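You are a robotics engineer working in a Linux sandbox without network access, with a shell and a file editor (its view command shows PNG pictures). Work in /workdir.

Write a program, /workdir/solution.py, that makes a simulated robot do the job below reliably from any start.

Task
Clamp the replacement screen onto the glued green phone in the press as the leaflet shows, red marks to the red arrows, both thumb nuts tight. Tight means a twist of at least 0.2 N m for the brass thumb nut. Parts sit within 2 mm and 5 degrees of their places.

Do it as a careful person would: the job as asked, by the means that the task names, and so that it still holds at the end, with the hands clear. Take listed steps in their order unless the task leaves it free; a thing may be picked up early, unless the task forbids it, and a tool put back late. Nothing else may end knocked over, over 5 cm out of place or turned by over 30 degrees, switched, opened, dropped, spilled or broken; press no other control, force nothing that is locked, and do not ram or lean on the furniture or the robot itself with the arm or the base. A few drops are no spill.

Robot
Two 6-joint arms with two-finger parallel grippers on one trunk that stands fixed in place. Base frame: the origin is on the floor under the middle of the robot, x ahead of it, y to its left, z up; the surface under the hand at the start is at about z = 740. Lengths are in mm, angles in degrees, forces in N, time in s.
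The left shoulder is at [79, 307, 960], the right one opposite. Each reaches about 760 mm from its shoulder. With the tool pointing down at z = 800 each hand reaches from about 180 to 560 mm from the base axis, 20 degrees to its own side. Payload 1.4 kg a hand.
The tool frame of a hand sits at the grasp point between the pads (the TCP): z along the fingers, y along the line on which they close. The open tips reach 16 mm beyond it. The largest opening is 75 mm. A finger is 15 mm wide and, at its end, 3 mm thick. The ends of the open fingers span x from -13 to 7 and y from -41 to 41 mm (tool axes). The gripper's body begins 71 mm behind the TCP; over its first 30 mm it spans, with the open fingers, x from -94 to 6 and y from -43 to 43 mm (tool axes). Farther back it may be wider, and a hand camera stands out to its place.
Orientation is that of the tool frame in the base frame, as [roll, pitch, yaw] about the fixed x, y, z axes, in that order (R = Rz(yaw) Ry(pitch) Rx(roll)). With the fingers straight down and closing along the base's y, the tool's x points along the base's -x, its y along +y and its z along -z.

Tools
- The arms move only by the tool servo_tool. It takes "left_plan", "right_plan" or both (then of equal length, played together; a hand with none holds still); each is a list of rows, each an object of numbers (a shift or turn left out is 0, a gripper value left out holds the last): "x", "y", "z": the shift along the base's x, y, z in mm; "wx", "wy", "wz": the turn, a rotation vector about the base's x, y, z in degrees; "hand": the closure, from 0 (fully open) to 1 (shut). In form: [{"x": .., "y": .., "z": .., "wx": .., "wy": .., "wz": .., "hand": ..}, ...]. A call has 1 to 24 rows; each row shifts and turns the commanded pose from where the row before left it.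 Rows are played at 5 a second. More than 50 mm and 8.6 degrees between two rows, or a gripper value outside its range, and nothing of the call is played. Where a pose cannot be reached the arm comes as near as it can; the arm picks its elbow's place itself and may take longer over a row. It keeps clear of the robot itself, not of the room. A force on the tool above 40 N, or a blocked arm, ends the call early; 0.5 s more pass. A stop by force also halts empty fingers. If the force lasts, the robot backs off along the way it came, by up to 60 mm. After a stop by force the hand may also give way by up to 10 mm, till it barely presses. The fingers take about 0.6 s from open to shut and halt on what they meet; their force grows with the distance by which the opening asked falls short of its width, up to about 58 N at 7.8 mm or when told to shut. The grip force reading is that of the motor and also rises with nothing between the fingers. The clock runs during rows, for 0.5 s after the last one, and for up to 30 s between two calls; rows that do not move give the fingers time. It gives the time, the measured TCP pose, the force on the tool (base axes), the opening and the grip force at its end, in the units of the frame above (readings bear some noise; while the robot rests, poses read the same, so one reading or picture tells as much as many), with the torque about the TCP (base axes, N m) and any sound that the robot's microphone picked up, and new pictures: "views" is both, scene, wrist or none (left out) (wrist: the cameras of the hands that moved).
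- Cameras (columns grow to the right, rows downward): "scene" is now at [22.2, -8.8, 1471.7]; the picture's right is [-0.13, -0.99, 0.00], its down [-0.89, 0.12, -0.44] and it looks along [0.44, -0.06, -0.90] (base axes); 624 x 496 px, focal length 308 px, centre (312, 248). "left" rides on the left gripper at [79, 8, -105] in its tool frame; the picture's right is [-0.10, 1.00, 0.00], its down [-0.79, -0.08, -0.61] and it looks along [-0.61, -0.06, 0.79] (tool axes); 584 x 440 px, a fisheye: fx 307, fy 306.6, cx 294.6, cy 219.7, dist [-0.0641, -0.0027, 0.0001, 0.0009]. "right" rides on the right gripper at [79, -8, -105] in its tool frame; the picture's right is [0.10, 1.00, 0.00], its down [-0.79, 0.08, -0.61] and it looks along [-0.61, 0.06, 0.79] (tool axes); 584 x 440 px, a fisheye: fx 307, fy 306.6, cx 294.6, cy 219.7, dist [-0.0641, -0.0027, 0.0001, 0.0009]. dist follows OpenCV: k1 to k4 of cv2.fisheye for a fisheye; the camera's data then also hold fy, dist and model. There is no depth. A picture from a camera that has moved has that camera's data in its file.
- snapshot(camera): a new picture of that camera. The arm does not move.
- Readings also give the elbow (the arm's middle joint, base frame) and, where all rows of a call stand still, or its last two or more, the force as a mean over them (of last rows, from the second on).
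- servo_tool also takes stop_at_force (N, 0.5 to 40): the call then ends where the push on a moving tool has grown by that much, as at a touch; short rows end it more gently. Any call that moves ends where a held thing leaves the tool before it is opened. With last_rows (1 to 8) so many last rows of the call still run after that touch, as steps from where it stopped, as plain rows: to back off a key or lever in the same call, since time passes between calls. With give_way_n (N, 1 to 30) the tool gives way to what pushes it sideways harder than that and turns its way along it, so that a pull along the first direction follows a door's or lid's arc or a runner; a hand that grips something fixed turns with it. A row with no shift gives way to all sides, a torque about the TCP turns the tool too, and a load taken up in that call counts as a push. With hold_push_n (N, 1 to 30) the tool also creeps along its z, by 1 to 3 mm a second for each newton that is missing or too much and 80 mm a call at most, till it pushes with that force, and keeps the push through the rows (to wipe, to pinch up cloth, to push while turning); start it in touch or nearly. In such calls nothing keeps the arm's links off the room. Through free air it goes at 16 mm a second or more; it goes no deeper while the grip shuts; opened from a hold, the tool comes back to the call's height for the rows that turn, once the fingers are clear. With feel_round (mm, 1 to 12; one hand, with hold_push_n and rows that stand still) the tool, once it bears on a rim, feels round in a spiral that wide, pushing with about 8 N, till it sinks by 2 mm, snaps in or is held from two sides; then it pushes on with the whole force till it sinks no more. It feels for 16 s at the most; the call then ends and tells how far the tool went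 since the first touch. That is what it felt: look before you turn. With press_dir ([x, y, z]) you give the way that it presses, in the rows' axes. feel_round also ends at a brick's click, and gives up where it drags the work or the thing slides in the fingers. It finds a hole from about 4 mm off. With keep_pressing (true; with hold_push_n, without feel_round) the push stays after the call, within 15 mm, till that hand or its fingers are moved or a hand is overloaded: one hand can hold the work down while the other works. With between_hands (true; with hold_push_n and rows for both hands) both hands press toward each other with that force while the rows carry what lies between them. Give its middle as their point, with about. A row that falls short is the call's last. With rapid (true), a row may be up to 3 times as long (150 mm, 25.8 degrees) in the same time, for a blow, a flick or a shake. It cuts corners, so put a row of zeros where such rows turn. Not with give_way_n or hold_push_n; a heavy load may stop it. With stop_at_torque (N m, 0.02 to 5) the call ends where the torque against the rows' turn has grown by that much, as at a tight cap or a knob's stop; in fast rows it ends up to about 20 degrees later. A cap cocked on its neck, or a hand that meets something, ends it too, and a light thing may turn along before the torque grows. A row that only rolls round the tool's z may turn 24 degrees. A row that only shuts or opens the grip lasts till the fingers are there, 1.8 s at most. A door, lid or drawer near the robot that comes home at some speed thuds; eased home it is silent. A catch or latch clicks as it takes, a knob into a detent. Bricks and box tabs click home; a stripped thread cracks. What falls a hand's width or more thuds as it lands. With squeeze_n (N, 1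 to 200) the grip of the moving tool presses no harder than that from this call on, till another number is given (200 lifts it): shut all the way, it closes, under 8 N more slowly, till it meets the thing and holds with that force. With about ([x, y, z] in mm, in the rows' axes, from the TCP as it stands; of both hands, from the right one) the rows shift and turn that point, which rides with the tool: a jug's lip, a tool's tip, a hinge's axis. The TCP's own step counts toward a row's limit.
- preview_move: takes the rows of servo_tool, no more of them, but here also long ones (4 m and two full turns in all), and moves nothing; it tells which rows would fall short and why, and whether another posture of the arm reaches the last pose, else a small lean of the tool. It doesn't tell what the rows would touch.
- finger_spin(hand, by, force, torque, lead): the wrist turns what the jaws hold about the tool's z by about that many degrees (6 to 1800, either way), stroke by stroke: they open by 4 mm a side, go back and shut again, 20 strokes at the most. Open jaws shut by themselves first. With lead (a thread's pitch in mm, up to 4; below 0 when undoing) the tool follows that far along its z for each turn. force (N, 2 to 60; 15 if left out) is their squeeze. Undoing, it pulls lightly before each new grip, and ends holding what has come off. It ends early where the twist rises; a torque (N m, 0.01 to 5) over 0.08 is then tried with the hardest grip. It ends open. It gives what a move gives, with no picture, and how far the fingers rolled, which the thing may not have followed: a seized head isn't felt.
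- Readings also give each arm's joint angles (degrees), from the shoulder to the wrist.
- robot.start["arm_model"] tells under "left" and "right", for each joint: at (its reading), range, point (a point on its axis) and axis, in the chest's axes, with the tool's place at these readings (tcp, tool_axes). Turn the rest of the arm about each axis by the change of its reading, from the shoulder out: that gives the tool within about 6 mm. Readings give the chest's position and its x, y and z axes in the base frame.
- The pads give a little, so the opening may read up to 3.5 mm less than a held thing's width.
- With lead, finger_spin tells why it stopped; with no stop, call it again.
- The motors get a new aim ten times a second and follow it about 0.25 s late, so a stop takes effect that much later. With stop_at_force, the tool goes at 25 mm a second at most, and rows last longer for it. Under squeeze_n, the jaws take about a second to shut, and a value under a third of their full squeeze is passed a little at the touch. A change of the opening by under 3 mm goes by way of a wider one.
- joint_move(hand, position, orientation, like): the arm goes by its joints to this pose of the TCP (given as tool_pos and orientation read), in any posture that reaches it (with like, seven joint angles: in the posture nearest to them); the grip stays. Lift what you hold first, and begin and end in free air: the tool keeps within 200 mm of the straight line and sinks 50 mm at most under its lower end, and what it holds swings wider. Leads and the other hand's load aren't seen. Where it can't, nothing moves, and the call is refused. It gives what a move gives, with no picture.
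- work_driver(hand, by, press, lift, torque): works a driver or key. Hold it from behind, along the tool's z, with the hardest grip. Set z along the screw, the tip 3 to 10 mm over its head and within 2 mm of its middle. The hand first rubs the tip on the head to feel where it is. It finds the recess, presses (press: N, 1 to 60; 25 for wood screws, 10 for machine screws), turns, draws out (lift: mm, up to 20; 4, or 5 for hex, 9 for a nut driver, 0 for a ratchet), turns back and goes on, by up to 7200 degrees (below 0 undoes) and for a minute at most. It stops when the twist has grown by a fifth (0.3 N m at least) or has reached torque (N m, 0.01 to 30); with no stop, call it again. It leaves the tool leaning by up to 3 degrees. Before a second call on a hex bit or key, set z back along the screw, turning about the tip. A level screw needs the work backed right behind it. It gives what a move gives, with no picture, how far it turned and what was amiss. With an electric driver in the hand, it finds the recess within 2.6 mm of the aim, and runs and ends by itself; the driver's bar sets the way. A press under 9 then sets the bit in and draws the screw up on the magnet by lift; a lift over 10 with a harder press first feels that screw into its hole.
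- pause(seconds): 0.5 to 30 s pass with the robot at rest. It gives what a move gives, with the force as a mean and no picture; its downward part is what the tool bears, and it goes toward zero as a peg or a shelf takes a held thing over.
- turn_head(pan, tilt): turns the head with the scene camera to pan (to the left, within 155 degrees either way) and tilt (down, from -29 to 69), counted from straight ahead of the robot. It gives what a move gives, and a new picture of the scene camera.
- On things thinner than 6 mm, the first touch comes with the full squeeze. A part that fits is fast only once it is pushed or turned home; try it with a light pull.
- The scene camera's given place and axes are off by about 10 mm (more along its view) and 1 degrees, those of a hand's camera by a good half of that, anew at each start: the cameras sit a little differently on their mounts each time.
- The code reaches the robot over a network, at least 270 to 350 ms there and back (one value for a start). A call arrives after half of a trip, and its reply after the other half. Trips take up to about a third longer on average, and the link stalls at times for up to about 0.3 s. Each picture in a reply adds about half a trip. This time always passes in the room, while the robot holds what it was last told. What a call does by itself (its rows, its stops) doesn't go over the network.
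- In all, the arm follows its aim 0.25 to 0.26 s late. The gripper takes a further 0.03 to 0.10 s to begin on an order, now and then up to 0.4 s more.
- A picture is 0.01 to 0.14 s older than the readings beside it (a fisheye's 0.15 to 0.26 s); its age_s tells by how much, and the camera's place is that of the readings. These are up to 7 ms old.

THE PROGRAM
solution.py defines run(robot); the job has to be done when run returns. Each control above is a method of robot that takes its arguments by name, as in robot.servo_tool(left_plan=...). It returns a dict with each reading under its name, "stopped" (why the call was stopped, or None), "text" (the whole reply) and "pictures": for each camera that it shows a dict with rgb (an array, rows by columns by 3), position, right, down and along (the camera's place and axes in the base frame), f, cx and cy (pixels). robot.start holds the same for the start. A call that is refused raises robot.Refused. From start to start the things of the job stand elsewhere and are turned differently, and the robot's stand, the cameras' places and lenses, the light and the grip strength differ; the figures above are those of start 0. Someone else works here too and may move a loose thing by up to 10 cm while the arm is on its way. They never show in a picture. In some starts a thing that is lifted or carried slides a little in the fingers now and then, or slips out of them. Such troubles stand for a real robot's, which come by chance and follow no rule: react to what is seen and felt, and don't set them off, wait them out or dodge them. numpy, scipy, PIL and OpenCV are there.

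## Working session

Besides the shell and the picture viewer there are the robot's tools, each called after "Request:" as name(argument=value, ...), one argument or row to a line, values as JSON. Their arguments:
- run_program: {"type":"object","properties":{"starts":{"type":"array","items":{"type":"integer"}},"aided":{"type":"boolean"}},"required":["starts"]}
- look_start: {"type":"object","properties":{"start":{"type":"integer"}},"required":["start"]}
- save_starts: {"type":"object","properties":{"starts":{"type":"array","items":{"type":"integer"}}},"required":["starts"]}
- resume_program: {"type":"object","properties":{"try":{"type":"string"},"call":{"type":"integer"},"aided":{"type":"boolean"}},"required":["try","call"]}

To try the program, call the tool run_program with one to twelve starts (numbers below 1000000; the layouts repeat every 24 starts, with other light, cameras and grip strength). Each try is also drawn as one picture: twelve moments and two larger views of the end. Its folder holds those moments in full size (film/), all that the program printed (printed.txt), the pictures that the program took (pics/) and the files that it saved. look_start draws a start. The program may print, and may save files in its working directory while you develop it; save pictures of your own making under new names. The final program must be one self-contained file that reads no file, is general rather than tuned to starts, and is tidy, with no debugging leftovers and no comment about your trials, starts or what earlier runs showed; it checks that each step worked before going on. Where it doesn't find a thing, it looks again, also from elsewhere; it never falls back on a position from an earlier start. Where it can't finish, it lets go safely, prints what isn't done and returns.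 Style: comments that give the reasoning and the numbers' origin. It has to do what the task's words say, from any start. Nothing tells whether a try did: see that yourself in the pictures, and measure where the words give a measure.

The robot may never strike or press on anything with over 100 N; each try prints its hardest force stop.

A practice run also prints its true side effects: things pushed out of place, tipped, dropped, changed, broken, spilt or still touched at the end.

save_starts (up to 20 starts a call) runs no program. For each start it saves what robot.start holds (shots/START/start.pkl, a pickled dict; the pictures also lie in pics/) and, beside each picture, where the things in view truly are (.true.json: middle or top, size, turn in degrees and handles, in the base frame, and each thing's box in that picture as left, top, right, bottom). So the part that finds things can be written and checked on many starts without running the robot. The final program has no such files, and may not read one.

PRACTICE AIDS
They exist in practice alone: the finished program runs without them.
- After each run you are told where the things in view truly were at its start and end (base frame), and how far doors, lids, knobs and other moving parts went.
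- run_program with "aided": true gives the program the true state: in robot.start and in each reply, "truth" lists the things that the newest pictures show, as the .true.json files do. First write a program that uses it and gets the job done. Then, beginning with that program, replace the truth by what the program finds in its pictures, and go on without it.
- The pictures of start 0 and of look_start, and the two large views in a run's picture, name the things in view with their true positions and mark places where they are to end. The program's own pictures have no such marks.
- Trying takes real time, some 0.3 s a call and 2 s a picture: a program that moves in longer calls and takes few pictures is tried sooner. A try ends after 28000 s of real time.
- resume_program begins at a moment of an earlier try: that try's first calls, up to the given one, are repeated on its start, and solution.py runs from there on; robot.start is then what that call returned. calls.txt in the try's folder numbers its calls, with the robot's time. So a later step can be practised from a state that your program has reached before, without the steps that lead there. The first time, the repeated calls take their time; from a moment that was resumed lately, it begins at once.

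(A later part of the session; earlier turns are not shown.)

```bash
cd /workdir && cat src/30_vision.py
```

```text
# ---------------------------------------------------------------- pictures

class Fit:
    """A thing's pose in a camera's frame, how sure it is, and how well the edges agree."""

    def __init__(self, seen, information, hits, visible):
        self.seen, self.information, self.hits = seen, information, hits
        self.share = hits / max(visible, 1)


class Picture:
    def __init__(self, shot):
        self.rgb = shot['rgb'].astype('f4')
        axes = np.array([shot['right'], shot['down'], shot['along']]).T
        self.camera = pose(shot['position'], Rotation.from_matrix(axes).as_matrix())
        self.focal = np.array([shot['f'], shot.get('fy', shot['f'])])
        self.centre = np.array([shot['cx'], shot['cy']])
        self.dist = shot.get('dist')
        # The lens blurs light, not grey values: only with the gamma undone does an edge stay put.
        self.light = 255 * (self.rgb / 255) ** 2.2
        self.hidden = np.ones(self.rgb.shape[:2], 'u1')
        self.hidden[3:-3, 3:-3] = 0
        if self.dist is not None:       # a fisheye's picture ends 300 px from its centre
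            rows, columns = np.indices(self.hidden.shape)
            self.hidden[np.hypot(columns - self.centre[0], rows - self.centre[1]) > 300] = 1

    def pixels(self, points):
        """Where points given in the camera's frame lie in the picture."""
        if self.dist is None:
            return points[..., :2] / np.maximum(points[..., 2:], 1) * self.focal + self.centre
        radius = np.linalg.norm(points[..., :2], axis=-1, keepdims=True) + 1e-9
        angle = np.arctan2(radius, points[..., 2:])
        bent = angle * np.polyval([*self.dist[::-1], 1], angle ** 2)
        return points[..., :2] / radius * bent * self.focal + self.centre

    @staticmethod
    def sample(image, pixels, how=cv2.INTER_LINEAR):
        return cv2.remap(image, pixels.astype('f4'), None, how, borderMode=cv2.BORDER_REPLICATE)

    def mask(self, covers):
        """The pixels that are lost to the picture's border or to bodies (point clouds) in the way."""
        hidden = np.zeros_like(self.hidden)
        for points in covers:
            cv2.fillConvexPoly(hidden, cv2.convexHull(self.pixels(points).round().astype('i4')), 1)
        return cv2.dilate(hidden, np.ones((5, 5), 'u1')) | self.hidden

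    def edges_of(self, shape, seen):
        """A shape's edges for this view: a wall that faces the camera shows its foot as well."""
        foot = shape.points - shape.wall[:, None] * (0, 0, 1)
        facing = ((inv(seen)[:3, 3] - shape.points) * np.cross(shape.along, (0, 0, 1))).sum(1) > 0
        top_px, normal = self.normals(seen, shape.points, shape.along)
        wall_px = facing * np.abs(((self.pixels(carry(seen, foot)) - top_px) * normal).sum(1))
        # The two edges of a wall under 3 px wide blur into one, about halfway down.
        blurred = (wall_px > 0) & (wall_px < 3)
        top = np.where(blurred[:, None], (shape.points + foot) / 2, shape.points)
        both = wall_px >= 3
        weight = np.where(blurred, 1 / (1 + wall_px ** 2), np.where(both, .5, 1))
        mirrored = both & (shape.mix == BRASS)      # nothing sure parts a brass wall from its top
        return (np.r_[top, foot[both]], np.r_[shape.along, shape.along[both]],
                np.r_[shape.mix, shape.mix[both]], np.r_[weight * ~mirrored, weight[both]])

    def normals(self, seen, points, along):
        px = self.pixels(carry(seen, points))
        d = self.pixels(carry(seen, points + .1 * along)) - px
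        return px, d[:, ::-1] * (-1, 1) / (np.linalg.norm(d, axis=1, keepdims=True) + 1e-9)

    def find_edges(self, px, normal, mix, reach):
        """Along each outward normal, the offset (px) of the nearest strong step, and if there is one."""
        ticks = np.arange(-reach - 3, reach + 3.1, .5)
        line = px[:, None] + ticks[None, :, None] * normal[:, None]
        sideways = (normal[:, ::-1] * (-1, 1))[:, None]
        grey, light = np.zeros((2, len(px), len(ticks)))
        for m in set(mix):
            for aside in (-1, 0, 1):    # three lines side by side average the grain away
                spots = (line + aside * sideways)[mix == m]
                grey[mix == m] += mixed(self.sample(self.rgb, spots, cv2.INTER_CUBIC), m) / 3
                light[mix == m] += mixed(self.sample(self.rgb if m == BRASS else self.light, spots, cv2.INTER_CUBIC), m)
        fall = grey[:, 4:-8] - grey[:, 8:-4]
        best = np.argmax(fall * np.exp(-.5 * (ticks[6:-6] / reach) ** 2), 1)
        rows = np.arange(len(px))
        near = best[:, None] + 6 + np.arange(-4, 5)
        slope = light[rows[:, None], near - 1] - light[rows[:, None], near + 1]
        slope = np.maximum(slope - .4 * slope.max(1, keepdims=True), 1e-9)
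        found = (fall[rows, best] > 4) & (best > 0) & (best < fall.shape[1] - 1)
        return (slope * ticks[near]).sum(1) / slope.sum(1), found

    def fit(self, shape, start, expected, spread, covers=(), reaches=(6, 4, 3, 2, 2)):
        """Draws a shape's edges onto the picture's. spread: covariance of a step from `expected`."""
        hidden, prior, seen = self.mask(covers), np.linalg.inv(spread), start
        for reach in reaches:
            points, along, mix, weight = self.edges_of(shape, seen)
            px, normal = self.normals(seen, points, along)
            visible = self.sample(hidden, px[None], cv2.INTER_NEAREST)[0] == 0
            offset, found = self.find_edges(px, normal, mix, reach)
            found &= visible
            slopes = np.array([((self.pixels(carry(seen @ from_step(step), points)) - px) * normal).sum(1)
                               for step in np.eye(6) * .01]).T / .01
            strayed, step = to_step(inv(expected) @ seen), np.zeros(6)
            for scale in np.geomspace(reach, reach / 5, 5):     # outliers lose their say by and by
                say = found * weight / (1 + ((offset - slopes @ step) / scale) ** 2)
                information = slopes.T @ (slopes * say[:, None])
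                step = np.linalg.solve(information + prior, slopes.T @ (say * offset) - prior @ strayed)
            seen = seen @ from_step(step)
        hit = found & (np.abs(offset - slopes @ step) < .8)
        return Fit(seen, information, weight[hit].sum(), weight[visible].sum())

    def from_above(self, plane, half_x, half_y, cell, covers=()):
        """The picture laid flat on a plane (given in the camera's frame); columns run along its x."""
        x, y = np.meshgrid(np.arange(-half_x, half_x, cell), np.arange(-half_y, half_y, cell))
        px = self.pixels(carry(plane, np.dstack([x, y, 0 * x])))
        return (self.sample(self.rgb, px, cv2.INTER_CUBIC),
                self.sample(self.mask(covers), px, cv2.INTER_NEAREST) == 0)

    def search(self, shape, plane, reach, yaws, cell, scales=(1,), covers=()):
        """Slides a shape's edges over a plane. Gives the best score (0 to 1) and its pose."""
        size = int(np.linalg.norm(shape.points[:, :2], axis=1).max() * max(scales) / cell) + 2
        half = (np.ceil(np.array(reach) / cell) + size) * cell
        image, visible = self.from_above(plane, *half, cell, covers)
        used, slopes = sorted(set(shape.mix)), []
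        for m in used:
            dy, dx = np.gradient(cv2.GaussianBlur(mixed(image, m), (0, 0), 1))
            # Above some 3 grey values a cell only the edge's direction counts, so the light doesn't.
            slopes += [(d * visible / np.sqrt(dx ** 2 + dy ** 2 + 9)).astype('f4') for d in (dx, dy)]
        layer = 2 * np.searchsorted(used, shape.mix)
        best = (-1, plane)
        for scale in scales:
            for yaw in yaws:
                column, row = (carry(turn('z', yaw), shape.points)[:, :2] * scale / cell + size).round().astype(int).T
                inward = carry(turn('z', yaw + 90), shape.along)
                pattern = np.zeros((len(slopes), 2 * size + 1, 2 * size + 1), 'f4')
                np.add.at(pattern, (layer, row, column), inward[:, 0])
                np.add.at(pattern, (layer + 1, row, column), inward[:, 1])
                scores = sum(cv2.matchTemplate(s, p, cv2.TM_CCORR) for s, p in zip(slopes, pattern))
                _, score, _, where = cv2.minMaxLoc(scores / len(layer))
                if score > best[0]:
                    seen = plane @ flat(*((np.array(where) + size) * cell - half), 0, yaw)
                    seen[:3, 3] /= scale        # what looks larger is nearer
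                    best = (score, seen)
        return best

    def nut_spots(self, plane, reach, covers=()):
        """Scores and poses of nut-sized discs that are yellower or brighter than all around them."""
        cell = 1.5
        image, visible = self.from_above(plane, *reach, cell, covers)
        red, green, blue = cv2.split(cv2.GaussianBlur(image, (0, 0), 2 / cell))
        looks = np.dstack([np.maximum(green - blue, 0) * 200 / (red + 30), np.minimum(red, green) * .6])

        def shifted(by):
            return np.roll(looks, np.round(by / cell).astype(int), (0, 1))

        steps = [np.maximum(shifted(8 * way) - shifted(21 * way), 0).sum(2) for way in circle(0, 0, 1)]
        hole = np.min([shifted(7 * way)[..., 1] for way in circle(0, 0, 1, 6)], 0) - looks[..., 1]
        # The leaflet shows nuts too, but on paper that is paler than the table.
        hue, light = np.median(looks[visible], 0)
        paper = cv2.blur(((looks[..., 0] < .6 * hue) & (looks[..., 1] > light)).astype('f4'), (60, 60))
        scores = (np.sort(steps, 0)[:3].mean(0) + np.clip(hole, -15, 15)) * (visible & (red >= blue) & (paper < .25))
        peaks = np.argwhere((scores == cv2.dilate(scores, np.ones((25, 25)))) & (scores > 20))
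        return sorted([(scores[tuple(peak)], plane @ shift(*(peak[::-1] * cell - reach))) for peak in peaks],
                      key=lambda spot: -spot[0])
```

```bash
cd /workdir && cat src/40_arm.py
```

```text
# ---------------------------------------------------------------- the arms
# Joints in this program's order: azimuth, shoulder, elbow, wrist pitch, wrist swing, roll.
# Link lengths and ranges are those of robot.start['arm_model'], the ranges less a margin.

UPPER_ARM, FOREARM, WRIST, HAND = 264.0, np.array([-60, 0, 245]), 74.0, np.array([44, 0, 166.3])
JOINT_LIMITS = np.array([140, 115, 165, 86.5, 80, 117])
FINGERTIP = np.array([1, 0, 15.4])      # middle of the flat tips, 11 mm long, in the tool frame
CLEAR = PRESS_TOP + STUD_TOP + 26       # a nut just set on stands 7 mm over its stud; the arm sags by 10
# Friction lets each joint trail its aim by about this much (degrees), going up and going down.
LAG_UP, LAG_DOWN = np.array([(.17, .65, .35, .2, .35, .35), (-.17, -.95, -.3, -.35, -.35, -.35)])


def pinch(place, depth, yaw, tilt=0.0, lean=0.0):
    """The tool pose in which the fingertips' lowest corner is `depth` under a pose's origin. With no
    yaw the camera is on its -x side; tilt lowers the camera; lean raises one finger over the other."""
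    middle = place @ shift(z=5.5 * np.sin(np.radians(tilt)) - depth)
    return middle @ turn('z', yaw) @ turn('x', lean) @ turn('y', 180 - tilt) @ shift(*-FINGERTIP)


def over(tool, height):
    return shift(z=height) @ tool


def aloft(tool):
    """A tool pose, raised so that the fingers and what they hold clear the studs."""
    return over(tool, max(0, CLEAR - carry(tool, FINGERTIP)[2]))


class Arm:
    """One arm. `joints` are the motors' readings; `offsets` is what the pictures say must be added
    to them to get the true posture; `anchor` shifts the result so that both arms and the scene camera
    agree on where the press is. Moves are queued as rows; Body.play sends them."""

    def __init__(self, name, start):
        self.name, self.side = name, 1 if name == 'left' else -1
        self.root, self.anchor = shift(60, 300 * self.side, start['chest position'][2]), np.eye(4)
        self.rows = []
        # The shape in the fingers, its pose in the tool frame, and where it lay.
        self.load = self.held = self.taken_from = None
        # Six joint offsets (degrees) and x, y and yaw of the thing last watched, with their covariance.
        self.belief, self.doubt, self.watched = np.zeros(9), np.diag([1, 1, 2, 4, 4, 4, 1, 1, 1.]), None
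        self.read(start)
        self.aim, self.last_learned = self.joints, self.joints
        self.mount = inv(self.tool) @ Picture(start['pictures'][name]).camera

    offsets = property(lambda self: self.belief[:6])
    foot = property(lambda self: self.anchor @ self.root)
    tool = property(lambda self: self.true_tool(self.joints))
    tips = property(lambda self: self.tool @ shift(*FINGERTIP))
    camera = property(lambda self: self.tool @ self.mount)

    def read(self, reply):
        a = reply[self.name + '_joint angles']
        q = np.array([-self.side * a[0], a[1], a[3], a[4], self.side * (90 - a[5]), -self.side * a[6]])
        # The angles come in tenths of a degree, nearly 1 mm at the tool; its place is read finer.
        rest = reply[self.name + '_tool_pos'] - self.tool_at(q)[:3, 3]
        self.joints = self.goal = q + np.linalg.pinv(slopes_of(lambda q: self.tool_at(q)[:3, 3], q)) @ rest
        self.opening = reply[self.name + '_gripper_width']
        self.force, self.torque = np.array(reply[self.name + '_force']), np.array(reply[self.name + '_torque'])

    def tool_at(self, q):
        return (self.root @ turn('z', q[0]) @ shift(20) @ turn('y', q[1]) @ shift(z=UPPER_ARM)
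                @ turn('y', q[2]) @ shift(*FOREARM) @ turn('y', q[3]) @ shift(z=WRIST)
                @ turn('x', q[4]) @ turn('z', q[5]) @ shift(*HAND))

    def true_tool(self, q):
        return self.anchor @ self.tool_at(q + self.offsets)

    def solve(self, tool):
        """The readings at which the tool truly has this pose, and the arm's length to spare (mm)."""
        hand = inv(self.foot) @ tool @ shift(*-HAND)
        azimuth = np.degrees(np.arctan2(hand[1, 3], hand[0, 3]))
        hand = shift(-20) @ turn('z', -azimuth) @ hand
        pitch, swing = np.degrees([np.arctan2(hand[0, 2], hand[2, 2]) % (2 * np.pi), np.arcsin(-hand[1, 2])])
        roll = yaw_of(turn('x', -swing) @ turn('y', -pitch) @ hand)
        out, _, up = hand[:3, 3] - turn('y', pitch)[:3, 2] * WRIST
        span, forearm = np.hypot(out, up), np.linalg.norm(FOREARM)
        # The elbow is never quite straightened: what is too far is only pointed at.
        bend = np.arccos(np.clip((span ** 2 - UPPER_ARM ** 2 - forearm ** 2) / (2 * UPPER_ARM * forearm), -1, .988))
        shoulder = np.degrees(np.arctan2(out, up) - np.arctan2(np.sin(bend), UPPER_ARM / forearm + np.cos(bend)))
        elbow = np.degrees(bend - np.arctan2(FOREARM[0], FOREARM[2]))
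        q = np.array([azimuth, shoulder, elbow, pitch - shoulder - elbow, swing, roll])
        return q - self.offsets, UPPER_ARM + forearm - span

    def reaches(self, *tools, margin=4):
        """Whether the hand gets to all these poses and over them, with so many mm of arm to spare."""
        postures = map(self.solve, [*tools, *map(aloft, tools)])
        return all(spare > margin and (np.abs(q) < JOINT_LIMITS).all() for q, spare in postures)

    def bearing(self, place):
        """The yaw that points from the arm's foot to a place."""
        x, y = place[:2, 3] - self.foot[:2, 3]
        return np.degrees(np.arctan2(y, x))

    def go(self, tool, pace=1.0):
        """Queues a move by the joints. pace: the share of the longest row that is allowed."""
        goal, spare = self.solve(tool)
        if spare < -15 or (np.abs(goal) > JOINT_LIMITS + 6).any():
            raise Trouble(f'the {self.name} hand cannot reach {tool[:3, 3].round()}')
        return self.go_joints(np.clip(goal, -JOINT_LIMITS, JOINT_LIMITS), pace)

    def rise(self):
        """Straight up, gently at first."""
        tool = self.true_tool(self.goal)
        if carry(tool, FINGERTIP)[2] < CLEAR - 14:
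            self.go(over(tool, 12), .2)
        return self.go(aloft(tool))

    def travel(self, tool):
        """Up, across and down to a pose."""
        self.rise().go(aloft(tool), .99)
        return self.go(tool, .3) if carry(tool, FINGERTIP)[2] < CLEAR else self

    def go_joints(self, goal, pace=1.0):
        # Each joint is aimed beyond its goal by its lag. In small moves one that has stuck with
        # more than that keeps the excess, and one that is to stay keeps what it has.
        gap, lag = goal - self.goal, self.aim - self.goal
        if np.abs(gap).max() > 3:
            lag = np.clip(lag, LAG_DOWN, LAG_UP)
        lag = np.select([gap > .04, gap < -.04], [np.maximum(lag, LAG_UP), np.minimum(lag, LAG_DOWN)], lag)
        self.goal = goal
        return self.aim_at(np.clip(goal + lag, -JOINT_LIMITS - .8, JOINT_LIMITS + .8), pace)

    def aim_at(self, aim, pace):
        for count in itertools.count(1):
            ahead = np.linspace(1, 0, count + 1) ** (1 if pace >= 1 else 1.7)   # slow moves ease out
            tools = [self.tool_at(aim + share * (self.aim - aim)) for share in ahead]
            steps = np.array([np.r_[b[:3, 3] - a[:3, 3], to_step(b @ inv(a))[3:]] for a, b in zip(tools, tools[1:])])
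            if (np.linalg.norm(steps.reshape(-1, 2, 3), axis=2) < np.array([49, 8.5]) * pace).all():
                break
        self.rows += [dict(zip(('x', 'y', 'z', 'wx', 'wy', 'wz'), step.tolist())) for step in steps]
        self.aim = aim
        return self

    def slacken(self):
        """Takes back what the aim lies beyond the place where the arm is held."""
        return self.aim_at(self.joints, .3)

    def wait(self, rows=1):
        self.rows += [{} for _ in range(rows)]
        return self

    def open_to(self, width, rows=1):
        """Queues an opening (mm) and so many rows for the fingers to get there."""
        self.rows.append({'hand': float(np.clip(1 - width / 75, 0, 1))})
        return self.wait(rows - 1)

    def grips(self, width):
        """Whether shut fingers have halted on a thing that wide; the pads give by up to 3.5 mm."""
        return width - 3.5 < self.opening < width + 3

    def covers(self):
        """The fingers and the gripper's body, as point clouds in the camera's frame."""
        finger = np.r_[finger_shape(self.opening).points[:64], [(-55, self.opening / 2, -67)]]
        body = np.array(outline(box(-94, 6, -50, 50), 'dark', -66, spacing=10))[:, :3]
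        return [carry(inv(self.mount), cloud)
                for cloud in (finger, finger * (1, -1, 1), np.r_[body, body - (0, 0, 50)])]

    def find_mount(self, picture):
        """The camera sits some millimetres off its given place; its view of the fingers tells where."""
        fingers, given = finger_shape(self.opening), inv(self.mount)
        into_tool = step_map(self.mount)
        spread = into_tool @ np.diag(np.square([4, 4, 10, .3, .3, .3])) @ into_tool.T
        fits = [picture.fit(fingers, shift(x, y, z) @ given, given, spread, reaches=(10, 6, 3, 2))
                for x in (-8, 0, 8) for y in (-8, 0, 8) for z in (-14, 0, 14)]
        best = max(fits, key=lambda fit: fit.hits)
        return picture.fit(fingers, best.seen, given, spread)

    def learn(self, shape, fit, height):
        """A Kalman step: a thing at rest lies level at a known height and stays where it is."""
        def miss(belief):
            seen = self.tool_at(self.joints + belief[:6]) @ self.mount @ fit.seen
            return to_step(inv(flat(*belief[6:8], height, belief[8])) @ seen)

        # The links bend with the posture: about 0.3 degrees between far ones.
        travel = np.linalg.norm((self.joints - self.last_learned) * (.3, 1, 1, 1, 1, .3))
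        self.doubt[:6, :6] += np.eye(6) * min(travel / 60, 1) * .3 ** 2
        self.last_learned = self.joints
        for anew in (shape is not self.watched, True):
            belief, doubt = self.belief.copy(), self.doubt.copy()
            if anew:
                where = inv(self.anchor) @ self.camera @ fit.seen
                belief[6:] = *where[:2, 3], yaw_of(where)
                doubt[6:], doubt[:, 6:] = 0, 0
                doubt[6:, 6:] = np.eye(3) * 1e4
            slopes, off = slopes_of(miss, belief), miss(belief)
            # Noise: half a pixel on the edges, 0.08 degrees of play in the gears, and the sizes' errors.
            noise = (np.linalg.inv(fit.information * 4 + np.eye(6) * 1e-4)
                     + slopes[:, :6] @ slopes[:, :6].T * .08 ** 2 + np.diag(np.square([.3, .3, .5, .3, .3, .15])))
            weight = np.linalg.inv(slopes @ doubt @ slopes.T + noise)
            if off @ weight @ off < 30:     # else the thing has moved, or is not lying as thought
                gain = doubt @ slopes.T @ weight
                self.belief, self.doubt, self.watched = belief - gain @ off, doubt - gain @ slopes @ doubt, shape
                return


class Body:
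    """The robot: sends the arms' rows and keeps their readings up to date."""

    def __init__(self, robot):
        self.robot = robot
        self.arms = self.left, self.right = Arm('left', robot.start), Arm('right', robot.start)

    def take(self, reply):
        for arm in self.arms:
            arm.read(reply)
        return reply

    def play(self, **options):
        """Plays what is queued, both arms at once."""
        count = max(len(arm.rows) for arm in self.arms)
        plans = {arm: arm.wait(count - len(arm.rows)).rows for arm in self.arms if arm.rows}
        for arm in plans:
            arm.rows = []
        for first in range(0, count, 24):
            rows = {arm.name + '_plan': plan[first:first + 24] for arm, plan in plans.items()}
            reply = self.take(self.robot.servo_tool(**rows, **options))
            if reply['stopped'] or 'out of reach' in reply['text']:
                for arm in plans:
                    self.retake_aim(arm)
                raise Trouble(f"a move ended early ({reply['stopped'] or 'out of reach'})")

    def retake_aim(self, arm):
        """Rows count from the commanded pose, which a stop leaves unknown; joint_move sets it anew."""
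        arm.aim, tool = arm.joints, arm.tool_at(arm.joints)
        angles = Rotation.from_matrix(tool[:3, :3]).as_euler('xyz', degrees=True)
        try:
            self.take(self.robot.joint_move(hand=arm.name, position=tool[:3, 3].tolist(), orientation=angles.tolist()))
        except self.robot.Refused:
            pass        # the reading is within a few millimetres of it, which settle makes up for

    def settle(self, arm, tool, sideways=1.5, height=1.5, tries=6):
        """Corrects the aim, in free air, till the fingertips are within so many mm of a pose's."""
        def off(q):     # a turn about the vertical counts by what it does 60 mm away, a tilt by 20
            now = arm.true_tool(q)
            return np.r_[carry(now, FINGERTIP) - carry(tool, FINGERTIP), to_step(now @ inv(tool))[3:] * (.35, .35, 1)]

        self.play()
        for _ in range(tries):
            error = off(arm.joints)
            good = np.abs(error) < (sideways, sideways, height, height, height, sideways)
            if good.all():
                return
            slopes = slopes_of(off, arm.joints)
            if good[2:5].all() and np.abs(error).max() < 3.5:
                # The large joints stick and slip by millimetres, so the last bit is left to the wrist.
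                slopes[:, :3], slopes[2:5] = 0, 0
            step = np.linalg.solve(slopes.T @ slopes + .1 * np.eye(6), slopes.T @ error)
            arm.go_joints(arm.joints - step).wait()
            self.play()

    def picture(self, camera):
        return Picture(self.robot.snapshot(camera=camera)['pictures'][camera])
```

```bash
cd /workdir && cat src/50_job.py
```

```text
# ---------------------------------------------------------------- finding and handling things

# Per part: the board it waits on and how far up that board (mm); its top over the press's when in
# place; how far it slides down brackets or studs; how far the fingertips reach down its side; the
# height over its place at which it is let go; the squeeze (N). The fingertips reach below the thin
# screen and have to stay over the phone's rim, so the screen is let go a little higher.
Part = namedtuple('Part', 'board row top guide depth gap squeeze')
PARTS = {PHONE: Part(GREY_BOARD, -46, 7, 4, 5.5, .5, 30),
         SCREEN: Part(GREY_BOARD, 50, 7.5, 0, 3.3, 3.8, 20),
         PAD: Part(BLACK_BOARD, -4, 13.5, 0, 4.6, 1.5, 20),
         PLATE: Part(BLACK_BOARD, 84, 21.5, STUD_TOP - 13.5, 6.3, 1, 40)}
NUT_DEPTH = 8.0                         # of the fingertips, down a nut's knurled head, 10.5 mm high
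FREE = (10, 10, 10, 4, 4, 4)            # how far (mm, degrees) a fit may stray when nothing is known,
LYING = (10, 10, .3, .4, .4, 4)         # when the thing's plane is known,
GRIPPED = (6, .15, 6, 3, 8, .5)         # and when it sits between the pads


class Bench(Body):
    """Knows where things are, and picks them up and sets them down."""

    def __init__(self, robot):
        super().__init__(robot)
        self.places = {}                # the last known pose of the press, the boards and the parts
        self.nuts = []                  # the poses of the nuts that lie loose
        self.stack = {}                 # the parts in the press, with their poses in its frame
        self.on_stud = []               # the arms whose stud has its nut
        self.pulled = {}                # how far each board has been shifted

    def park(self, *arms):
        """Beside the boards, where the scene camera sees past the arms."""
        for arm in arms:
            spot = arm.anchor @ shift(250, 470 * arm.side, 880)
            arm.rise().go(pinch(spot, 0, arm.bearing(spot))).wait()

    def stud(self, arm):
        """The top of the stud on an arm's side."""
        studs = [self.places[PRESS] @ shift(x, 0, STUD_TOP) for x in (-STUD_X, STUD_X)]
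        return shift(*max(studs, key=lambda stud: stud[1, 3] * arm.side)[:3, 3])

    def arm_for(self, place):
        return min(self.arms, key=lambda arm: apart(arm.foot, place))

    def ground(self, place):
        """The height of the table, or of the board that covers it there."""
        boards = [hull_of(board.at(self.places[board])) for board in (GREY_BOARD, BLACK_BOARD)]
        return BOARD_TOP if min(outside(board, place) for board in boards) < 4 else TABLE

    def survey(self):
        """Finds all that lies loose with the scene camera, from other head poses if need be."""
        self.park(*self.arms)
        self.play()
        for pan, tilt in ((0, 58), (-15, 50), (15, 66)):
            picture = Picture(self.take(self.robot.turn_head(pan=pan, tilt=tilt))['pictures']['scene'])
            missing = self.find_things(picture)
            if not missing:
                return
        raise Trouble(f'the {missing.name} is nowhere to be seen')

    def find_things(self, picture):
        """Notes the places of the things in a scene picture; gives the first that isn't there."""
        camera = picture.camera

        def find(shape, middle, height, reach, least):
            plane = inv(camera) @ shift(*middle[:2, 3], height)
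            _, seen = picture.search(shape, plane, reach, np.arange(-180, 180, 5), 2.5)
            score, seen = picture.search(shape, seen, (8, 8), np.arange(-3, 4), 1.5, (.97, .985, 1, 1.015, 1.03))
            seen[:3, 3] *= (height - camera[2, 3]) / (camera[2, :3] @ seen[:3, 3])
            where = level(camera @ seen)
            if shape not in (PRESS, PHONE, SCREEN) and where[1, 0] > 0:     # both ends are alike
                where = where @ turn('z', 180)
            if score > least:
                self.places[shape] = where
            return score > least

        if not find(PRESS, shift(500), PRESS_TOP, (280, 400), .25):
            return PRESS
        loose = [shape for shape in PARTS if shape not in self.stack]
        for shape in loose:
            board = PARTS[shape].board
            if not find(shape, shift(500), RIB_TOP + shape.height, (280, 600), .25):
                return shape
            if not find(board, self.places.get(board, self.places[shape]), BOARD_TOP, (130, 130), .4):
                return board
        covers = [shape.at(inv(camera) @ self.places[shape]) for shape in loose]
        covers += [NUT.at(inv(camera) @ self.stud(arm)) for arm in self.on_stud]
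        spots = [camera @ seen for _, seen in picture.nut_spots(inv(camera) @ shift(500, 0, TABLE + 13), (320, 600), covers)]
        spots = [spot for spot in spots if apart(self.arm_for(spot).foot, spot) < 740 and abs(spot[1, 3]) < 580]
        self.nuts = [level(spot, self.ground(spot) + NUT_HEIGHT) for spot in spots[:2 - len(self.on_stud)]]
        return NUT if len(self.nuts) + len(self.on_stud) < 2 else None

    def look(self, arm):
        """Plays what is queued and takes the hand's picture, once the arm has come to rest."""
        if arm.rows:
            arm.wait()
        self.play()
        return self.picture(arm.name)

    def see(self, arm, picture, shape, guess, reach=6, stray=FREE, covers=()):
        """Fits a thing that lies within `reach` mm of the guess in a hand's picture."""
        covers = arm.covers() + [carry(inv(arm.camera), cloud) for cloud in covers]
        expected, wide = inv(arm.camera) @ guess, reach > 10
        yaws = (0,) if shape is NUT else np.arange(-12, 13, 3) if wide else (-3, -1.5, 0, 1.5, 3)
        scales = (.92, .96, 1, 1.04, 1.08) if wide and stray is FREE else (1,)
        score, start = picture.search(shape, expected, (reach, reach), yaws, 1.5 if wide else .8, scales, covers)
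        fit = picture.fit(shape, start, expected if stray is GRIPPED else start, np.diag(np.square(stray)),
                          covers, (10, 7, 5, 4, 3, 2, 2) if wide else (5, 4, 3, 2, 2))
        self.note(arm, picture, shape, guess, fit, score)  #DEV
        if fit.share < .55 or fit.hits < .15 * len(shape.points):
            raise Trouble(f'the {shape.name} is not where it was expected')
        return fit

    def see_press(self, arm, picture, reach=6):
        press = self.places[PRESS]
        covers = [arm.load.at(arm.tool @ arm.held)] if arm.load else []
        if reach <= 10:
            covers += [shape.at(press @ seat) for shape, seat in self.stack.items()]
        fit = self.see(arm, picture, PRESS, press, reach, covers=covers)
        arm.learn(PRESS, fit, PRESS_TOP)
        self.agree(arm, arm.camera @ fit.seen)
        return arm.camera @ fit.seen

    def agree(self, arm, press):
        """An arm's own idea of a place is off by up to 15 mm, so it is tied to the press."""
        arm.anchor = shift(*(self.places[PRESS] - press)[:2, 3]) @ arm.anchor
        self.places[PRESS] = flat(*self.places[PRESS][:3, 3], yaw_of(press))

    def see_part(self, arm, picture, shape, guess, reach):
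        """The pose of a loose part. One that lies flat on its ribs also tells the arm its posture."""
        fit = self.see(arm, picture, shape, guess, reach)
        where = arm.camera @ fit.seen
        if abs(where[2, 3] - shape.height - RIB_TOP) < 4 and tilt_of(where) < 3 and self.ground(where) == BOARD_TOP:
            arm.learn(shape, fit, RIB_TOP + shape.height)
            return level(arm.camera @ fit.seen)
        return level(where) if tilt_of(where) < 2 else where

    def see_nut(self, arm, picture, guess, reach):
        fit = self.see(arm, picture, NUT, guess, reach, LYING)
        return shift(*(arm.camera @ fit.seen)[:2, 3], guess[2, 3])

    def see_load(self, arm, picture):
        """Measures how the held thing sits in the fingers."""
        guess = arm.tool @ shift(y=-arm.held[1, 3]) @ arm.held
        arm.held = arm.mount @ self.see(arm, picture, arm.load, guess, 6, GRIPPED).seen

    def grasp(self, arm, tool, shape, where, squeeze):
        """Closes the fingers on a thing, from just above it, and lifts it."""
        self.settle(arm.go(tool, .15).wait(), tool, 2, .7 if shape is SCREEN else 1)
        arm.open_to(0, 3)
        self.play(squeeze_n=squeeze)
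        if not arm.grips(shape.width):
            raise Trouble(f'the fingers shut to {arm.opening:.0f} mm, not on the {shape.name}')
        # The closing pads draw the thing into line with them.
        twist = (yaw_of(arm.tool @ turn('z', 90)) - yaw_of(where)) % 180 - 90
        arm.load, arm.held = shape, inv(arm.tool) @ where @ turn('z', twist)
        arm.taken_from = arm.tool @ arm.held
        arm.rise()

    def let_go(self, arm):
        arm.open_to(45 if arm.load is NUT else 75, 3).rise()
        arm.load = None

    def grip_on(self, arm, shape, where, tilt):
        """A tool pose across a part's middle, camera to the arm's own side; None if out of reach."""
        options = itertools.product((0, 3, -3, 6, -6, 9, -9, 12, -12), (0, 1.5, -1.5, 3, -3))
        for twist, lean in sorted(options, key=lambda option: abs(option[0]) + 3 * abs(option[1])):
            tool = pinch(where, PARTS[shape].depth, 90 - 90 * arm.side + twist, tilt, lean)
            if arm.reaches(tool):
                return tool

    def reach_out(self, arm, depth, *places):
        """The least outward tilt with which a hand gets to all these places."""
        for tilt in range(0, 52, 3):
            if arm.reaches(*[pinch(place, depth, arm.bearing(place), tilt) for place in places], margin=10 - tilt / 7):
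                return tilt
        return np.inf

    def pick_nut(self, arm, nut, tilt):
        """Picks up a loose nut, with the tool tilted outward by at least that much."""
        where = nut
        arm.open_to(45)
        for above, reach in ((60, 45), (18, 8)):
            tilt = max(tilt, self.reach_out(arm, NUT_DEPTH, where))
            if tilt == np.inf:
                raise Trouble('a nut lies out of reach')
            tool = over(pinch(where, NUT_DEPTH, arm.bearing(where), tilt), above)
            arm.travel(tool) if reach > 10 else arm.go(tool, .5)
            where = self.see_nut(arm, self.look(arm), where, reach)
        self.grasp(arm, pinch(where, NUT_DEPTH, arm.bearing(where), tilt), NUT, where, 25)
        self.nuts = [other for other in self.nuts if other is not nut]

    def set_down(self, arm, place):
        """Lays the held thing on the table, a board or its ribs."""
        tool = place @ inv(arm.held)
        self.settle(arm.travel(over(tool, 12)).go(over(tool, .5), .1).wait(), over(tool, .5), 3, 1.5, 3)
        self.let_go(arm)
        self.play()

    def shelve_nut(self, nut):
        """Moves a nut that is in the way, or far out, to the free front of the black board."""
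        board = self.places[BLACK_BOARD]
        arm, others = self.arm_for(board), [other for other in self.nuts if other is not nut]
        spots = [shift(*carry(board, (x, y, NUT_HEIGHT))) for x, y in ((0, -85), (-80, -70), (80, -70))]
        spot = next(spot for spot in spots if all(apart(spot, other) > 50 for other in others))
        self.pick_nut(arm, nut, self.reach_out(arm, NUT_DEPTH, spot))
        self.set_down(arm, self.facing(arm, spot))
        self.nuts.append(spot)

    def facing(self, arm, place):
        """A pose for the held nut at a place, turned so that the tool points away from the arm's foot."""
        return place @ turn('z', arm.bearing(place) - yaw_of(inv(arm.held)) - 180)

    def clear_way(self, *clouds):
        """Takes the loose nuts out of the area that these point clouds span."""
        for nut in list(self.nuts):
            if self.ground(nut) == TABLE and outside(hull_of(*clouds), nut) < NUT_RADIUS + 12:
                self.shelve_nut(nut)

    def drag(self, arms, move):
        """Shifts what these hands grip, and lets go. Gives the shift that was made."""
        starts, extra = {arm: arm.tool for arm in arms}, {arm: np.zeros(2) for arm in arms}
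        way = move[:2, 3]
        shares = np.linspace(0, 1, int(np.linalg.norm(way) / 8) + 2)[1:]
        for _ in range(4):      # the soft arms trail by a centimetre or two, which is then added
            for arm in arms:
                for share in shares:
                    arm.go(shift(*(way * share + extra[arm])) @ starts[arm])
                arm.wait()
            self.play()
            rest = {arm: way - (arm.tool - starts[arm])[:2, 3] for arm in arms}
            print('drag', [(rest[arm], arm.force) for arm in arms])  #DEV
            if max(map(np.linalg.norm, rest.values())) < 4:
                break
            extra, shares = {arm: np.clip(extra[arm] + rest[arm], -35, 35) for arm in arms}, (1,)
        for arm in arms:        # unloaded first, or the hands would jump when they open
            arm.slacken().wait(2).open_to(45, 3).rise()
        self.play()
        return shift(*way - np.mean(list(rest.values()), 0))
```

```bash
cd /workdir && cat src/60_steps.py dev/dbg.py dev/e10.py dev/mkstate.py dev/lg.sh dev/sub.py
```

```text
# ---------------------------------------------------------------- the job

class Job(Bench):
    def begin(self):
        """Finds the things, and tunes both hands' cameras on their fingers and on the press."""
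        self.survey()
        for arm in self.arms:
            pictures = Picture(self.robot.start['pictures'][arm.name]), self.picture(arm.name)
            arm.mount = inv(max(map(arm.find_mount, pictures), key=lambda fit: fit.hits).seen)
        self.home = self.places[PRESS]
        for arm in self.arms:
            arm.travel(self.on_stud_pose(arm, -55))
        for arm in self.arms:
            self.see_press(arm, self.look(arm), 85)

    # -------- the press is drawn to where both arms can work on it, and pushed back at the end

    def on_stud_pose(self, arm, depth, *others):
        stud = self.stud(arm)
        tilt = self.reach_out(arm, depth, stud, *others) + 3
        if tilt == np.inf:
            raise Trouble('the press stands out of reach')
        # Upright hands stay parallel, since their bodies would meet beyond the studs.
        return pinch(stud, depth, arm.bearing(stud) * min(1, tilt / 30), tilt)

    def slide_press(self, goal):
        top = max([PARTS[shape].top for shape in self.stack], default=0)
        depth = NUT_DEPTH if self.on_stud else min(20, STUD_TOP - top - 3)
        move, tools = shift(*(goal - self.places[PRESS])[:2, 3]), {}
        for arm in self.arms:
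            arm.open_to(45).travel(aloft(self.on_stud_pose(arm, depth, move @ self.stud(arm))))
        for arm in self.arms:
            self.see_press(arm, self.look(arm), 30)
            tools[arm] = self.on_stud_pose(arm, depth, move @ self.stud(arm))
        for arm in self.arms:
            arm.travel(tools[arm]).wait()
        for arm in self.arms:
            self.settle(arm, tools[arm], 2, 2)
        for arm in self.arms:
            arm.open_to(0, 4)
        # On tight nuts the grip is too light to undo them: 7 N on a 27 mm head is under 0.2 N m.
        self.play(squeeze_n=7 if self.on_stud else 25)
        if not all(arm.grips(NUT.width if arm in self.on_stud else 6) for arm in self.arms):
            raise Trouble('a hand has missed its stud')
        self.places[PRESS] = self.drag(self.arms, move) @ self.places[PRESS]
        for arm in self.arms:
            self.see_press(arm, self.look(arm), 15)
        if apart(self.places[PRESS], goal) > 15:
            raise Trouble('the press has not come along')

    def work_tilt(self, press, margin):
        """The least tilt with which both hands lay parts into a press that stands there, if they
        also reach straight down onto their nuts; else None."""
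        studs = {arm: shift(*(press @ inv(self.places[PRESS]) @ self.stud(arm))[:3, 3]) for arm in self.arms}
        if all(arm.reaches(pinch(stud, 0, arm.bearing(stud)), margin=margin) for arm, stud in studs.items()):
            for tilt in (8, 12, 16, 20):
                if all(arm.reaches(pinch(press, 0, 90 - 90 * arm.side, tilt), margin=margin) for arm in self.arms):
                    return tilt

    def draw_press_near(self):
        press = self.places[PRESS]
        if (self.work_tilt(press, 0 if self.stack else 8) or 99) <= 16:
            return
        boards = [hull_of(board.at(self.places[board]), board.at(self.pull_for(shape) @ self.places[board]))
                  for shape, board in ((SCREEN, GREY_BOARD), (PLATE, BLACK_BOARD))]
        # The table is known to go on as far as the nearest thing on it.
        nearest = min([board[:, 0, 0].min() for board in boards] + [nut[0, 3] for nut in self.nuts])
        options = []
        for x, y in itertools.product(np.arange(max(nearest + 15, 370), 500, 10), range(-100, 101, 10)):
            spot = flat(x, y, PRESS_TOP, yaw_of(self.home))
            tilt = self.work_tilt(spot, 12)
            if tilt:
                way = hull_of(PRESS.at(press), *[PRESS.at(shift(y=aside) @ spot) for aside in (-15, 15)])
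                overlap = sum(cv2.intersectConvexConvex(way, board)[0] for board in boards)
                options.append((apart(press, spot) + 6 * tilt + overlap / 5, spot))
        if not options:
            raise Trouble('there is no room for the press within reach')
        spot = min(options, key=lambda option: option[0])[1]
        self.park(*self.arms)
        self.clear_way(PRESS.at(press), PRESS.at(spot))
        self.slide_press(spot)

    # -------- the parts

    def pull_for(self, shape):
        """The shift toward its arm that brings a loose part within reach."""
        where = self.places[shape]
        arm = self.arm_for(self.places[PARTS[shape].board])
        if shape not in self.stack:
            way = (arm.foot - where)[:2, 3] / apart(arm.foot, where)
            for length in range(0, 150, 5):
                if self.grip_on(arm, shape, shift(*way * length) @ where, 12) is not None:
                    return shift(*way * (length + 15 if length else 0))
        return np.eye(4)

    def slide_board(self, board, move):
        """Shifts a board by a rib of its front row, which is free by then."""
        where = self.places[board]
        arm = self.arm_for(where)
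        row = min(part.row for part in PARTS.values() if part.board is board)
        rib = min((flat(x, row, RIB_TOP - BOARD_TOP, 90) for x in (-RIB_X, RIB_X)), key=lambda rib: apart(where @ rib, arm.foot))
        tilt = self.reach_out(arm, 5, *[shift(*(place @ rib)[:3, 3]) for place in (where, move @ where)]) + 3
        arm.open_to(45).travel(aloft(pinch(where @ rib, 5, 0, tilt)))
        where = level(arm.camera @ self.see(arm, self.look(arm), board, where, 30, LYING).seen, BOARD_TOP)
        tool = pinch(where @ rib, 5.5, 0, tilt)
        self.settle(arm.open_to(30).travel(over(tool, 12)).go(tool, .15).wait(), tool, 3, 1)
        arm.open_to(0, 3)
        self.play(squeeze_n=30)
        if not arm.grips(6):
            raise Trouble(f'the fingers have missed the rib of the {board.name}')
        move, area = self.drag([arm], move), hull_of(board.at(where))
        self.pulled[board] = move @ self.pulled.get(board, np.eye(4))
        self.places[board] = where
        self.places = {shape: move @ place if outside(area, place) < 0 else place for shape, place in self.places.items()}
        self.nuts = [move @ nut if nut[2, 3] > TABLE + NUT_HEIGHT and outside(area, nut) < 20 else nut for nut in self.nuts]

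    def pick_part(self, arm, shape, tilt):
        where = self.places[shape]
        arm.open_to(75)
        for above, reach in ((60, 45), (14, 6)):
            tool = self.grip_on(arm, shape, where, tilt)
            if tool is None:
                return False
            arm.travel(over(tool, above)) if reach > 10 else arm.go(over(tool, above), .5)
            self.places[shape] = where = self.see_part(arm, self.look(arm), shape, where, reach)
        tool = self.grip_on(arm, shape, where, tilt)
        if tool is not None:
            self.grasp(arm, tool, shape, where, PARTS[shape].squeeze)
        return tool is not None

    def check_load(self, arm, picture):
        """Close over the phone the screen's dark rim is lost, so it is fitted only if its marks have moved."""
        if arm.load is SCREEN:
            marks = arm.mount @ self.see(arm, picture, SCREEN_MARKS, arm.tool @ arm.held, 6, LYING).seen
            if np.linalg.norm(carry(marks, (-54, 0, 0)) - carry(arm.held, (-54, 0, 0))) < .5:
                return
        self.see_load(arm, picture)

    def place_part(self, arm, shape):
        part = PARTS[shape]
        seat = level(self.stack[PHONE] if shape is SCREEN else np.eye(4), part.top)

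        def tool(above):
            return over(self.places[PRESS] @ seat @ inv(arm.held), above)

        def misfit(reach=6):
            picture = self.look(arm)
            self.see_load(arm, picture) if reach > 6 else self.check_load(arm, picture)
            return inv(self.see_press(arm, picture, reach) @ seat) @ arm.tool @ arm.held

        def worst(off):     # how far the part's ends lie aside
            return max(apart(off @ shift(x), shift(x)) for x in (-shape.length / 2, shape.length / 2))

        def is_in(off):
            return shape.at(off)[:, 2].max() < part.guide - 1.5

        hover = max(part.gap, part.guide + 2 if part.guide else 0)
        arm.travel(aloft(tool(hover + 15)))
        misfit(10 if shape is PLATE else 30)
        arm.go(tool(hover + 8), .3)
        misfit()
        arm.go(tool(hover), .1).wait()
        for attempt in range(10):
            self.settle(arm, tool(hover), .4, 1)
            off = misfit()
            print('misfit', to_step(off), worst(off), arm.force)  #DEV
            if worst(off) > .7 + .05 * attempt:
                continue
            if not part.guide:
                break
            arm.go(tool(max(part.guide - 6, 0)), .05)
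            off = misfit()
            print('lowered', to_step(off), shape.at(off)[:, 2].max(), arm.force)  #DEV
            if is_in(off):
                self.settle(arm.go(tool(part.gap), .1).wait(), tool(part.gap), 3, 1.5, 3)
                break
            arm.go(tool(hover + 3)).go(tool(hover), .05).wait()
        else:
            raise Trouble(f'the {shape.name} could not be lined up')
        self.let_go(arm)
        picture = self.look(arm)
        self.stack[shape] = seat
        press = self.see_press(arm, picture)
        fit = self.see(arm, picture, *((SCREEN_MARKS, press @ seat, 8, LYING) if shape is SCREEN else (shape, press @ seat, 8)))
        self.stack[shape] = inv(press) @ arm.camera @ fit.seen
        print('RESULT', shape.name, to_step(inv(seat) @ self.stack[shape]))  #DEV

    def lay(self, shape):
        board = PARTS[shape].board
        arm = self.arm_for(self.places[board])
        self.draw_press_near()
        self.park(*[other for other in self.arms if other is not arm])
        tilt = next((tilt for tilt in (8, 12, 16) if arm.reaches(pinch(self.places[PRESS], 0, 90 - 90 * arm.side, tilt), margin=8)), 20)
        for _ in range(3):
            if self.pick_part(arm, shape, tilt):
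                return self.place_part(arm, shape)
            move = self.pull_for(shape)
            self.clear_way(board.at(self.places[board]), board.at(move @ self.places[board]))
            self.slide_board(board, move)
        raise Trouble(f'the {shape.name} lies out of reach')

    # -------- the nuts

    def put_nut_on(self, side):
        """Sets a loose nut on the stud on one arm's side; it slides 9 mm down before the thread takes."""
        stud = self.stud(side)

        def easiest():
            return min(((self.reach_out(arm, NUT_DEPTH, nut, stud), apart(nut, stud), arm, nut)
                        for arm in self.arms for nut in self.nuts), key=lambda way: (way[0], way[2] is not side, way[1]))

        if easiest()[0] > 25:
            self.park(self.left)
            self.shelve_nut(easiest()[3])
        tilt, _, arm, nut = easiest()
        self.park(*[other for other in self.arms if other is not arm])
        self.pick_nut(arm, nut, tilt)

        def tool(above):
            return self.facing(arm, over(self.stud(side), NUT_HEIGHT + above)) @ inv(arm.held)

        arm.travel(tool(18))
        for reach in (30, 6):
            picture = self.look(arm)
            self.see_load(arm, picture)
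            print('held', to_step(arm.held))  #DEV
            self.see_plate(arm, picture, reach)
            self.settle(arm.go(tool(3), .2).wait(), tool(3), .6, 1.5)
        arm.go(tool(-9), .05).wait()
        self.play()
        print('nut down', arm.tool[:3, 3] - tool(0)[:3, 3], arm.force)  #DEV
        self.let_go(arm)
        self.on_stud.append(side)
        self.see_nut(arm, self.look(arm), over(self.stud(side), 6.5), 6)

    def see_plate(self, arm, picture, reach):
        covers = [NUT.at(arm.tool @ arm.held)] if arm.load else []
        fit = self.see(arm, picture, PLATE, self.places[PRESS] @ level(self.stack[PLATE], PARTS[PLATE].top), reach, covers=covers)
        arm.learn(PLATE, fit, PRESS_TOP + PARTS[PLATE].top)
        self.agree(arm, level(arm.camera @ fit.seen) @ inv(level(self.stack[PLATE])))

# ---- development hooks
import pickle
np.set_printoptions(precision=2,suppress=True,linewidth=170)
_ORDER=[];_LOG=[];_N=[0]
def _note(self,arm,picture,shape,guess,fit,score):
    print(f'  see#{picture.n} {arm.name[0]} {shape.name} score {score:.2f} share {fit.share:.2f} hits {fit.hits:.0f} at',to_step(arm.camera@fit.seen),'vs guess',to_step(inv(guess)@arm.camera@fit.seen),'off',arm.offsets)
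    _LOG.append(dict(n=picture.n,arm=arm.name,shape=shape.name,seen=fit.seen,info=fit.information,joints=arm.joints,mount=arm.mount,opening=arm.opening,guess=guess,camera=arm.camera,share=fit.share))
    pickle.dump(_LOG,open('log.pkl','wb'))
Job.note=_note
_pic=Body.picture
def _picture(self,camera):
    p=_pic(self,camera);p.n=_N[0];return p
Body.picture=_picture
class Spy:
    def __init__(s,r):
        s._r=r;s.start=r.start;s.Refused=r.Refused
        if not {'left','right'}<=set(r.start.get('pictures') or {}):
            s.start=s.pause(seconds=.5);s.start['pictures']={c:s.snapshot(camera=c)['pictures'][c] for c in ('left','right')}
    def __getattr__(s,k):
        f=getattr(s._r,k)
        def g(**kw):
            _N[0]+=1;r=f(**kw);s.last=r
            if r.get('pictures'): _ORDER.extend([_N[0]]*len(r['pictures']));pickle.dump(_ORDER,open('order.pkl','wb'))
            extra=[l for l in r.get('text','').split('\n') if l and not l.startswith(('left_','right_','clock','chest','head pan')) and 'joints allow' not in l]
            if k!='snapshot' and (extra or r.get('stopped')): print(f'  !call {_N[0]} {k}',r.get('stopped'),extra)
            return r
        return g
_settle=Body.settle
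def _st(self,arm,tool,*a,**k):
    n=_N[0];_settle(self,arm,tool,*a,**k)
    print(f'  settle in {_N[0]-n} calls, to call {_N[0]}',np.r_[arm.tips[:3,3]-carry(tool,FINGERTIP),to_step(arm.tool@inv(tool))[3:]])
Body.settle=_st
def tr(j,tag=''):
    T=j.robot.last.get('truth') or []
    if T: print('  TRUTH',tag,'; '.join('%s %s %d t%d'%(t['name'].split()[-1] if 'board' not in t['name'] else t['name'][:5],','.join('%d'%v for v in t['centre']),t['yaw'],t['tilt']) for t in T if 'leaflet' not in t['name']))
def save(j,name):
    pickle.dump(dict(arms=[(a.belief,a.doubt,a.mount) for a in j.arms],places={k.name:v for k,v in j.places.items()},stack={k.name:v for k,v in j.stack.items()},pulled={k.name:v for k,v in j.pulled.items()},nuts=j.nuts,on_stud=[a.name for a in j.on_stud],home=j.home,scene_error=j.scene_error),open(name+'.pkl','wb'))
    print('STATE',name,'at call',_N[0],'clock',j.robot.last.get('clock'))
def restore(j,S):
    SH={v.name:v for v in globals().values() if isinstance(v,Shape)}
    for a,s in zip(j.arms,S['arms']): a.belief,a.doubt,a.mount=s;j.retake_aim(a)
    for k in ('places','stack','pulled'): setattr(j,k,{SH[n]:v for n,v in S[k].items()})
    j.nuts,j.home,j.scene_error=S['nuts'],S['home'],S['scene_error'];j.on_stud=[getattr(j,n) for n in S['on_stud']]
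def _wrap(name):
    f=getattr(Job,name)
    def g(self,*a,**k):
        print('==',name,[getattr(x,'name',None) or (x[:3,3].round().tolist() if hasattr(x,'shape') and x.shape==(4,4) else x) for x in a],'call',_N[0])
        try: return f(self,*a,**k)
        finally: tr(self,name)
    setattr(Job,name,g)
for _k in ('begin','survey','slide_press','slide_board','shelve_nut','pick_nut','pick_part','place_part','put_nut_on'): _wrap(_k)
def logged(body):
    def run(robot):
        import sys,traceback
        out=sys.stdout;sys.stdout=open('log.txt','w',buffering=1);msg='ok'
        try: body(Spy(robot))
        except Exception as e: traceback.print_exc(file=sys.stdout);msg='FAIL '+repr(e)[:200]
        sys.stdout=out;print(msg)
    return run
@logged
def run(robot):
    j=Job(robot);j.begin()
    for shape in PARTS: j.lay(shape);save(j,shape.name)
    for a in (j.right,j.left): j.put_nut_on(a)
    save(j,'nuts')
import sys,base64
print('import base64\nSTATE=pickle.loads(base64.b64decode(%r))'%base64.b64encode(open(sys.argv[1],'rb').read()))
#!/bin/bash
# usage: lg.sh run [from-pattern [to-pattern]] : compact log
f=$(ls -d /workdir/runs/$1)/log.txt
sed -n "/${2:-.}/,/${3:-NEVER}/p" $f | grep -v TRUTH | sed 's/ off \[.*//; s/score [0-9.]* //; s/ at \[[^]]*\]//; s/  */ /g' | cut -c1-170
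def sub(f,a,b):
    f='/workdir/'+f;s=open(f).read();assert s.count(a)==1,(f,a,s.count(a));open(f,'w').write(s.replace(a,b))
def cut(f,a,b,new):
    f='/workdir/'+f;s=open(f).read();i=s.index(a);k=s.index(b,i+1) if b else len(s);open(f,'w').write(s[:i]+new+s[k:])
```

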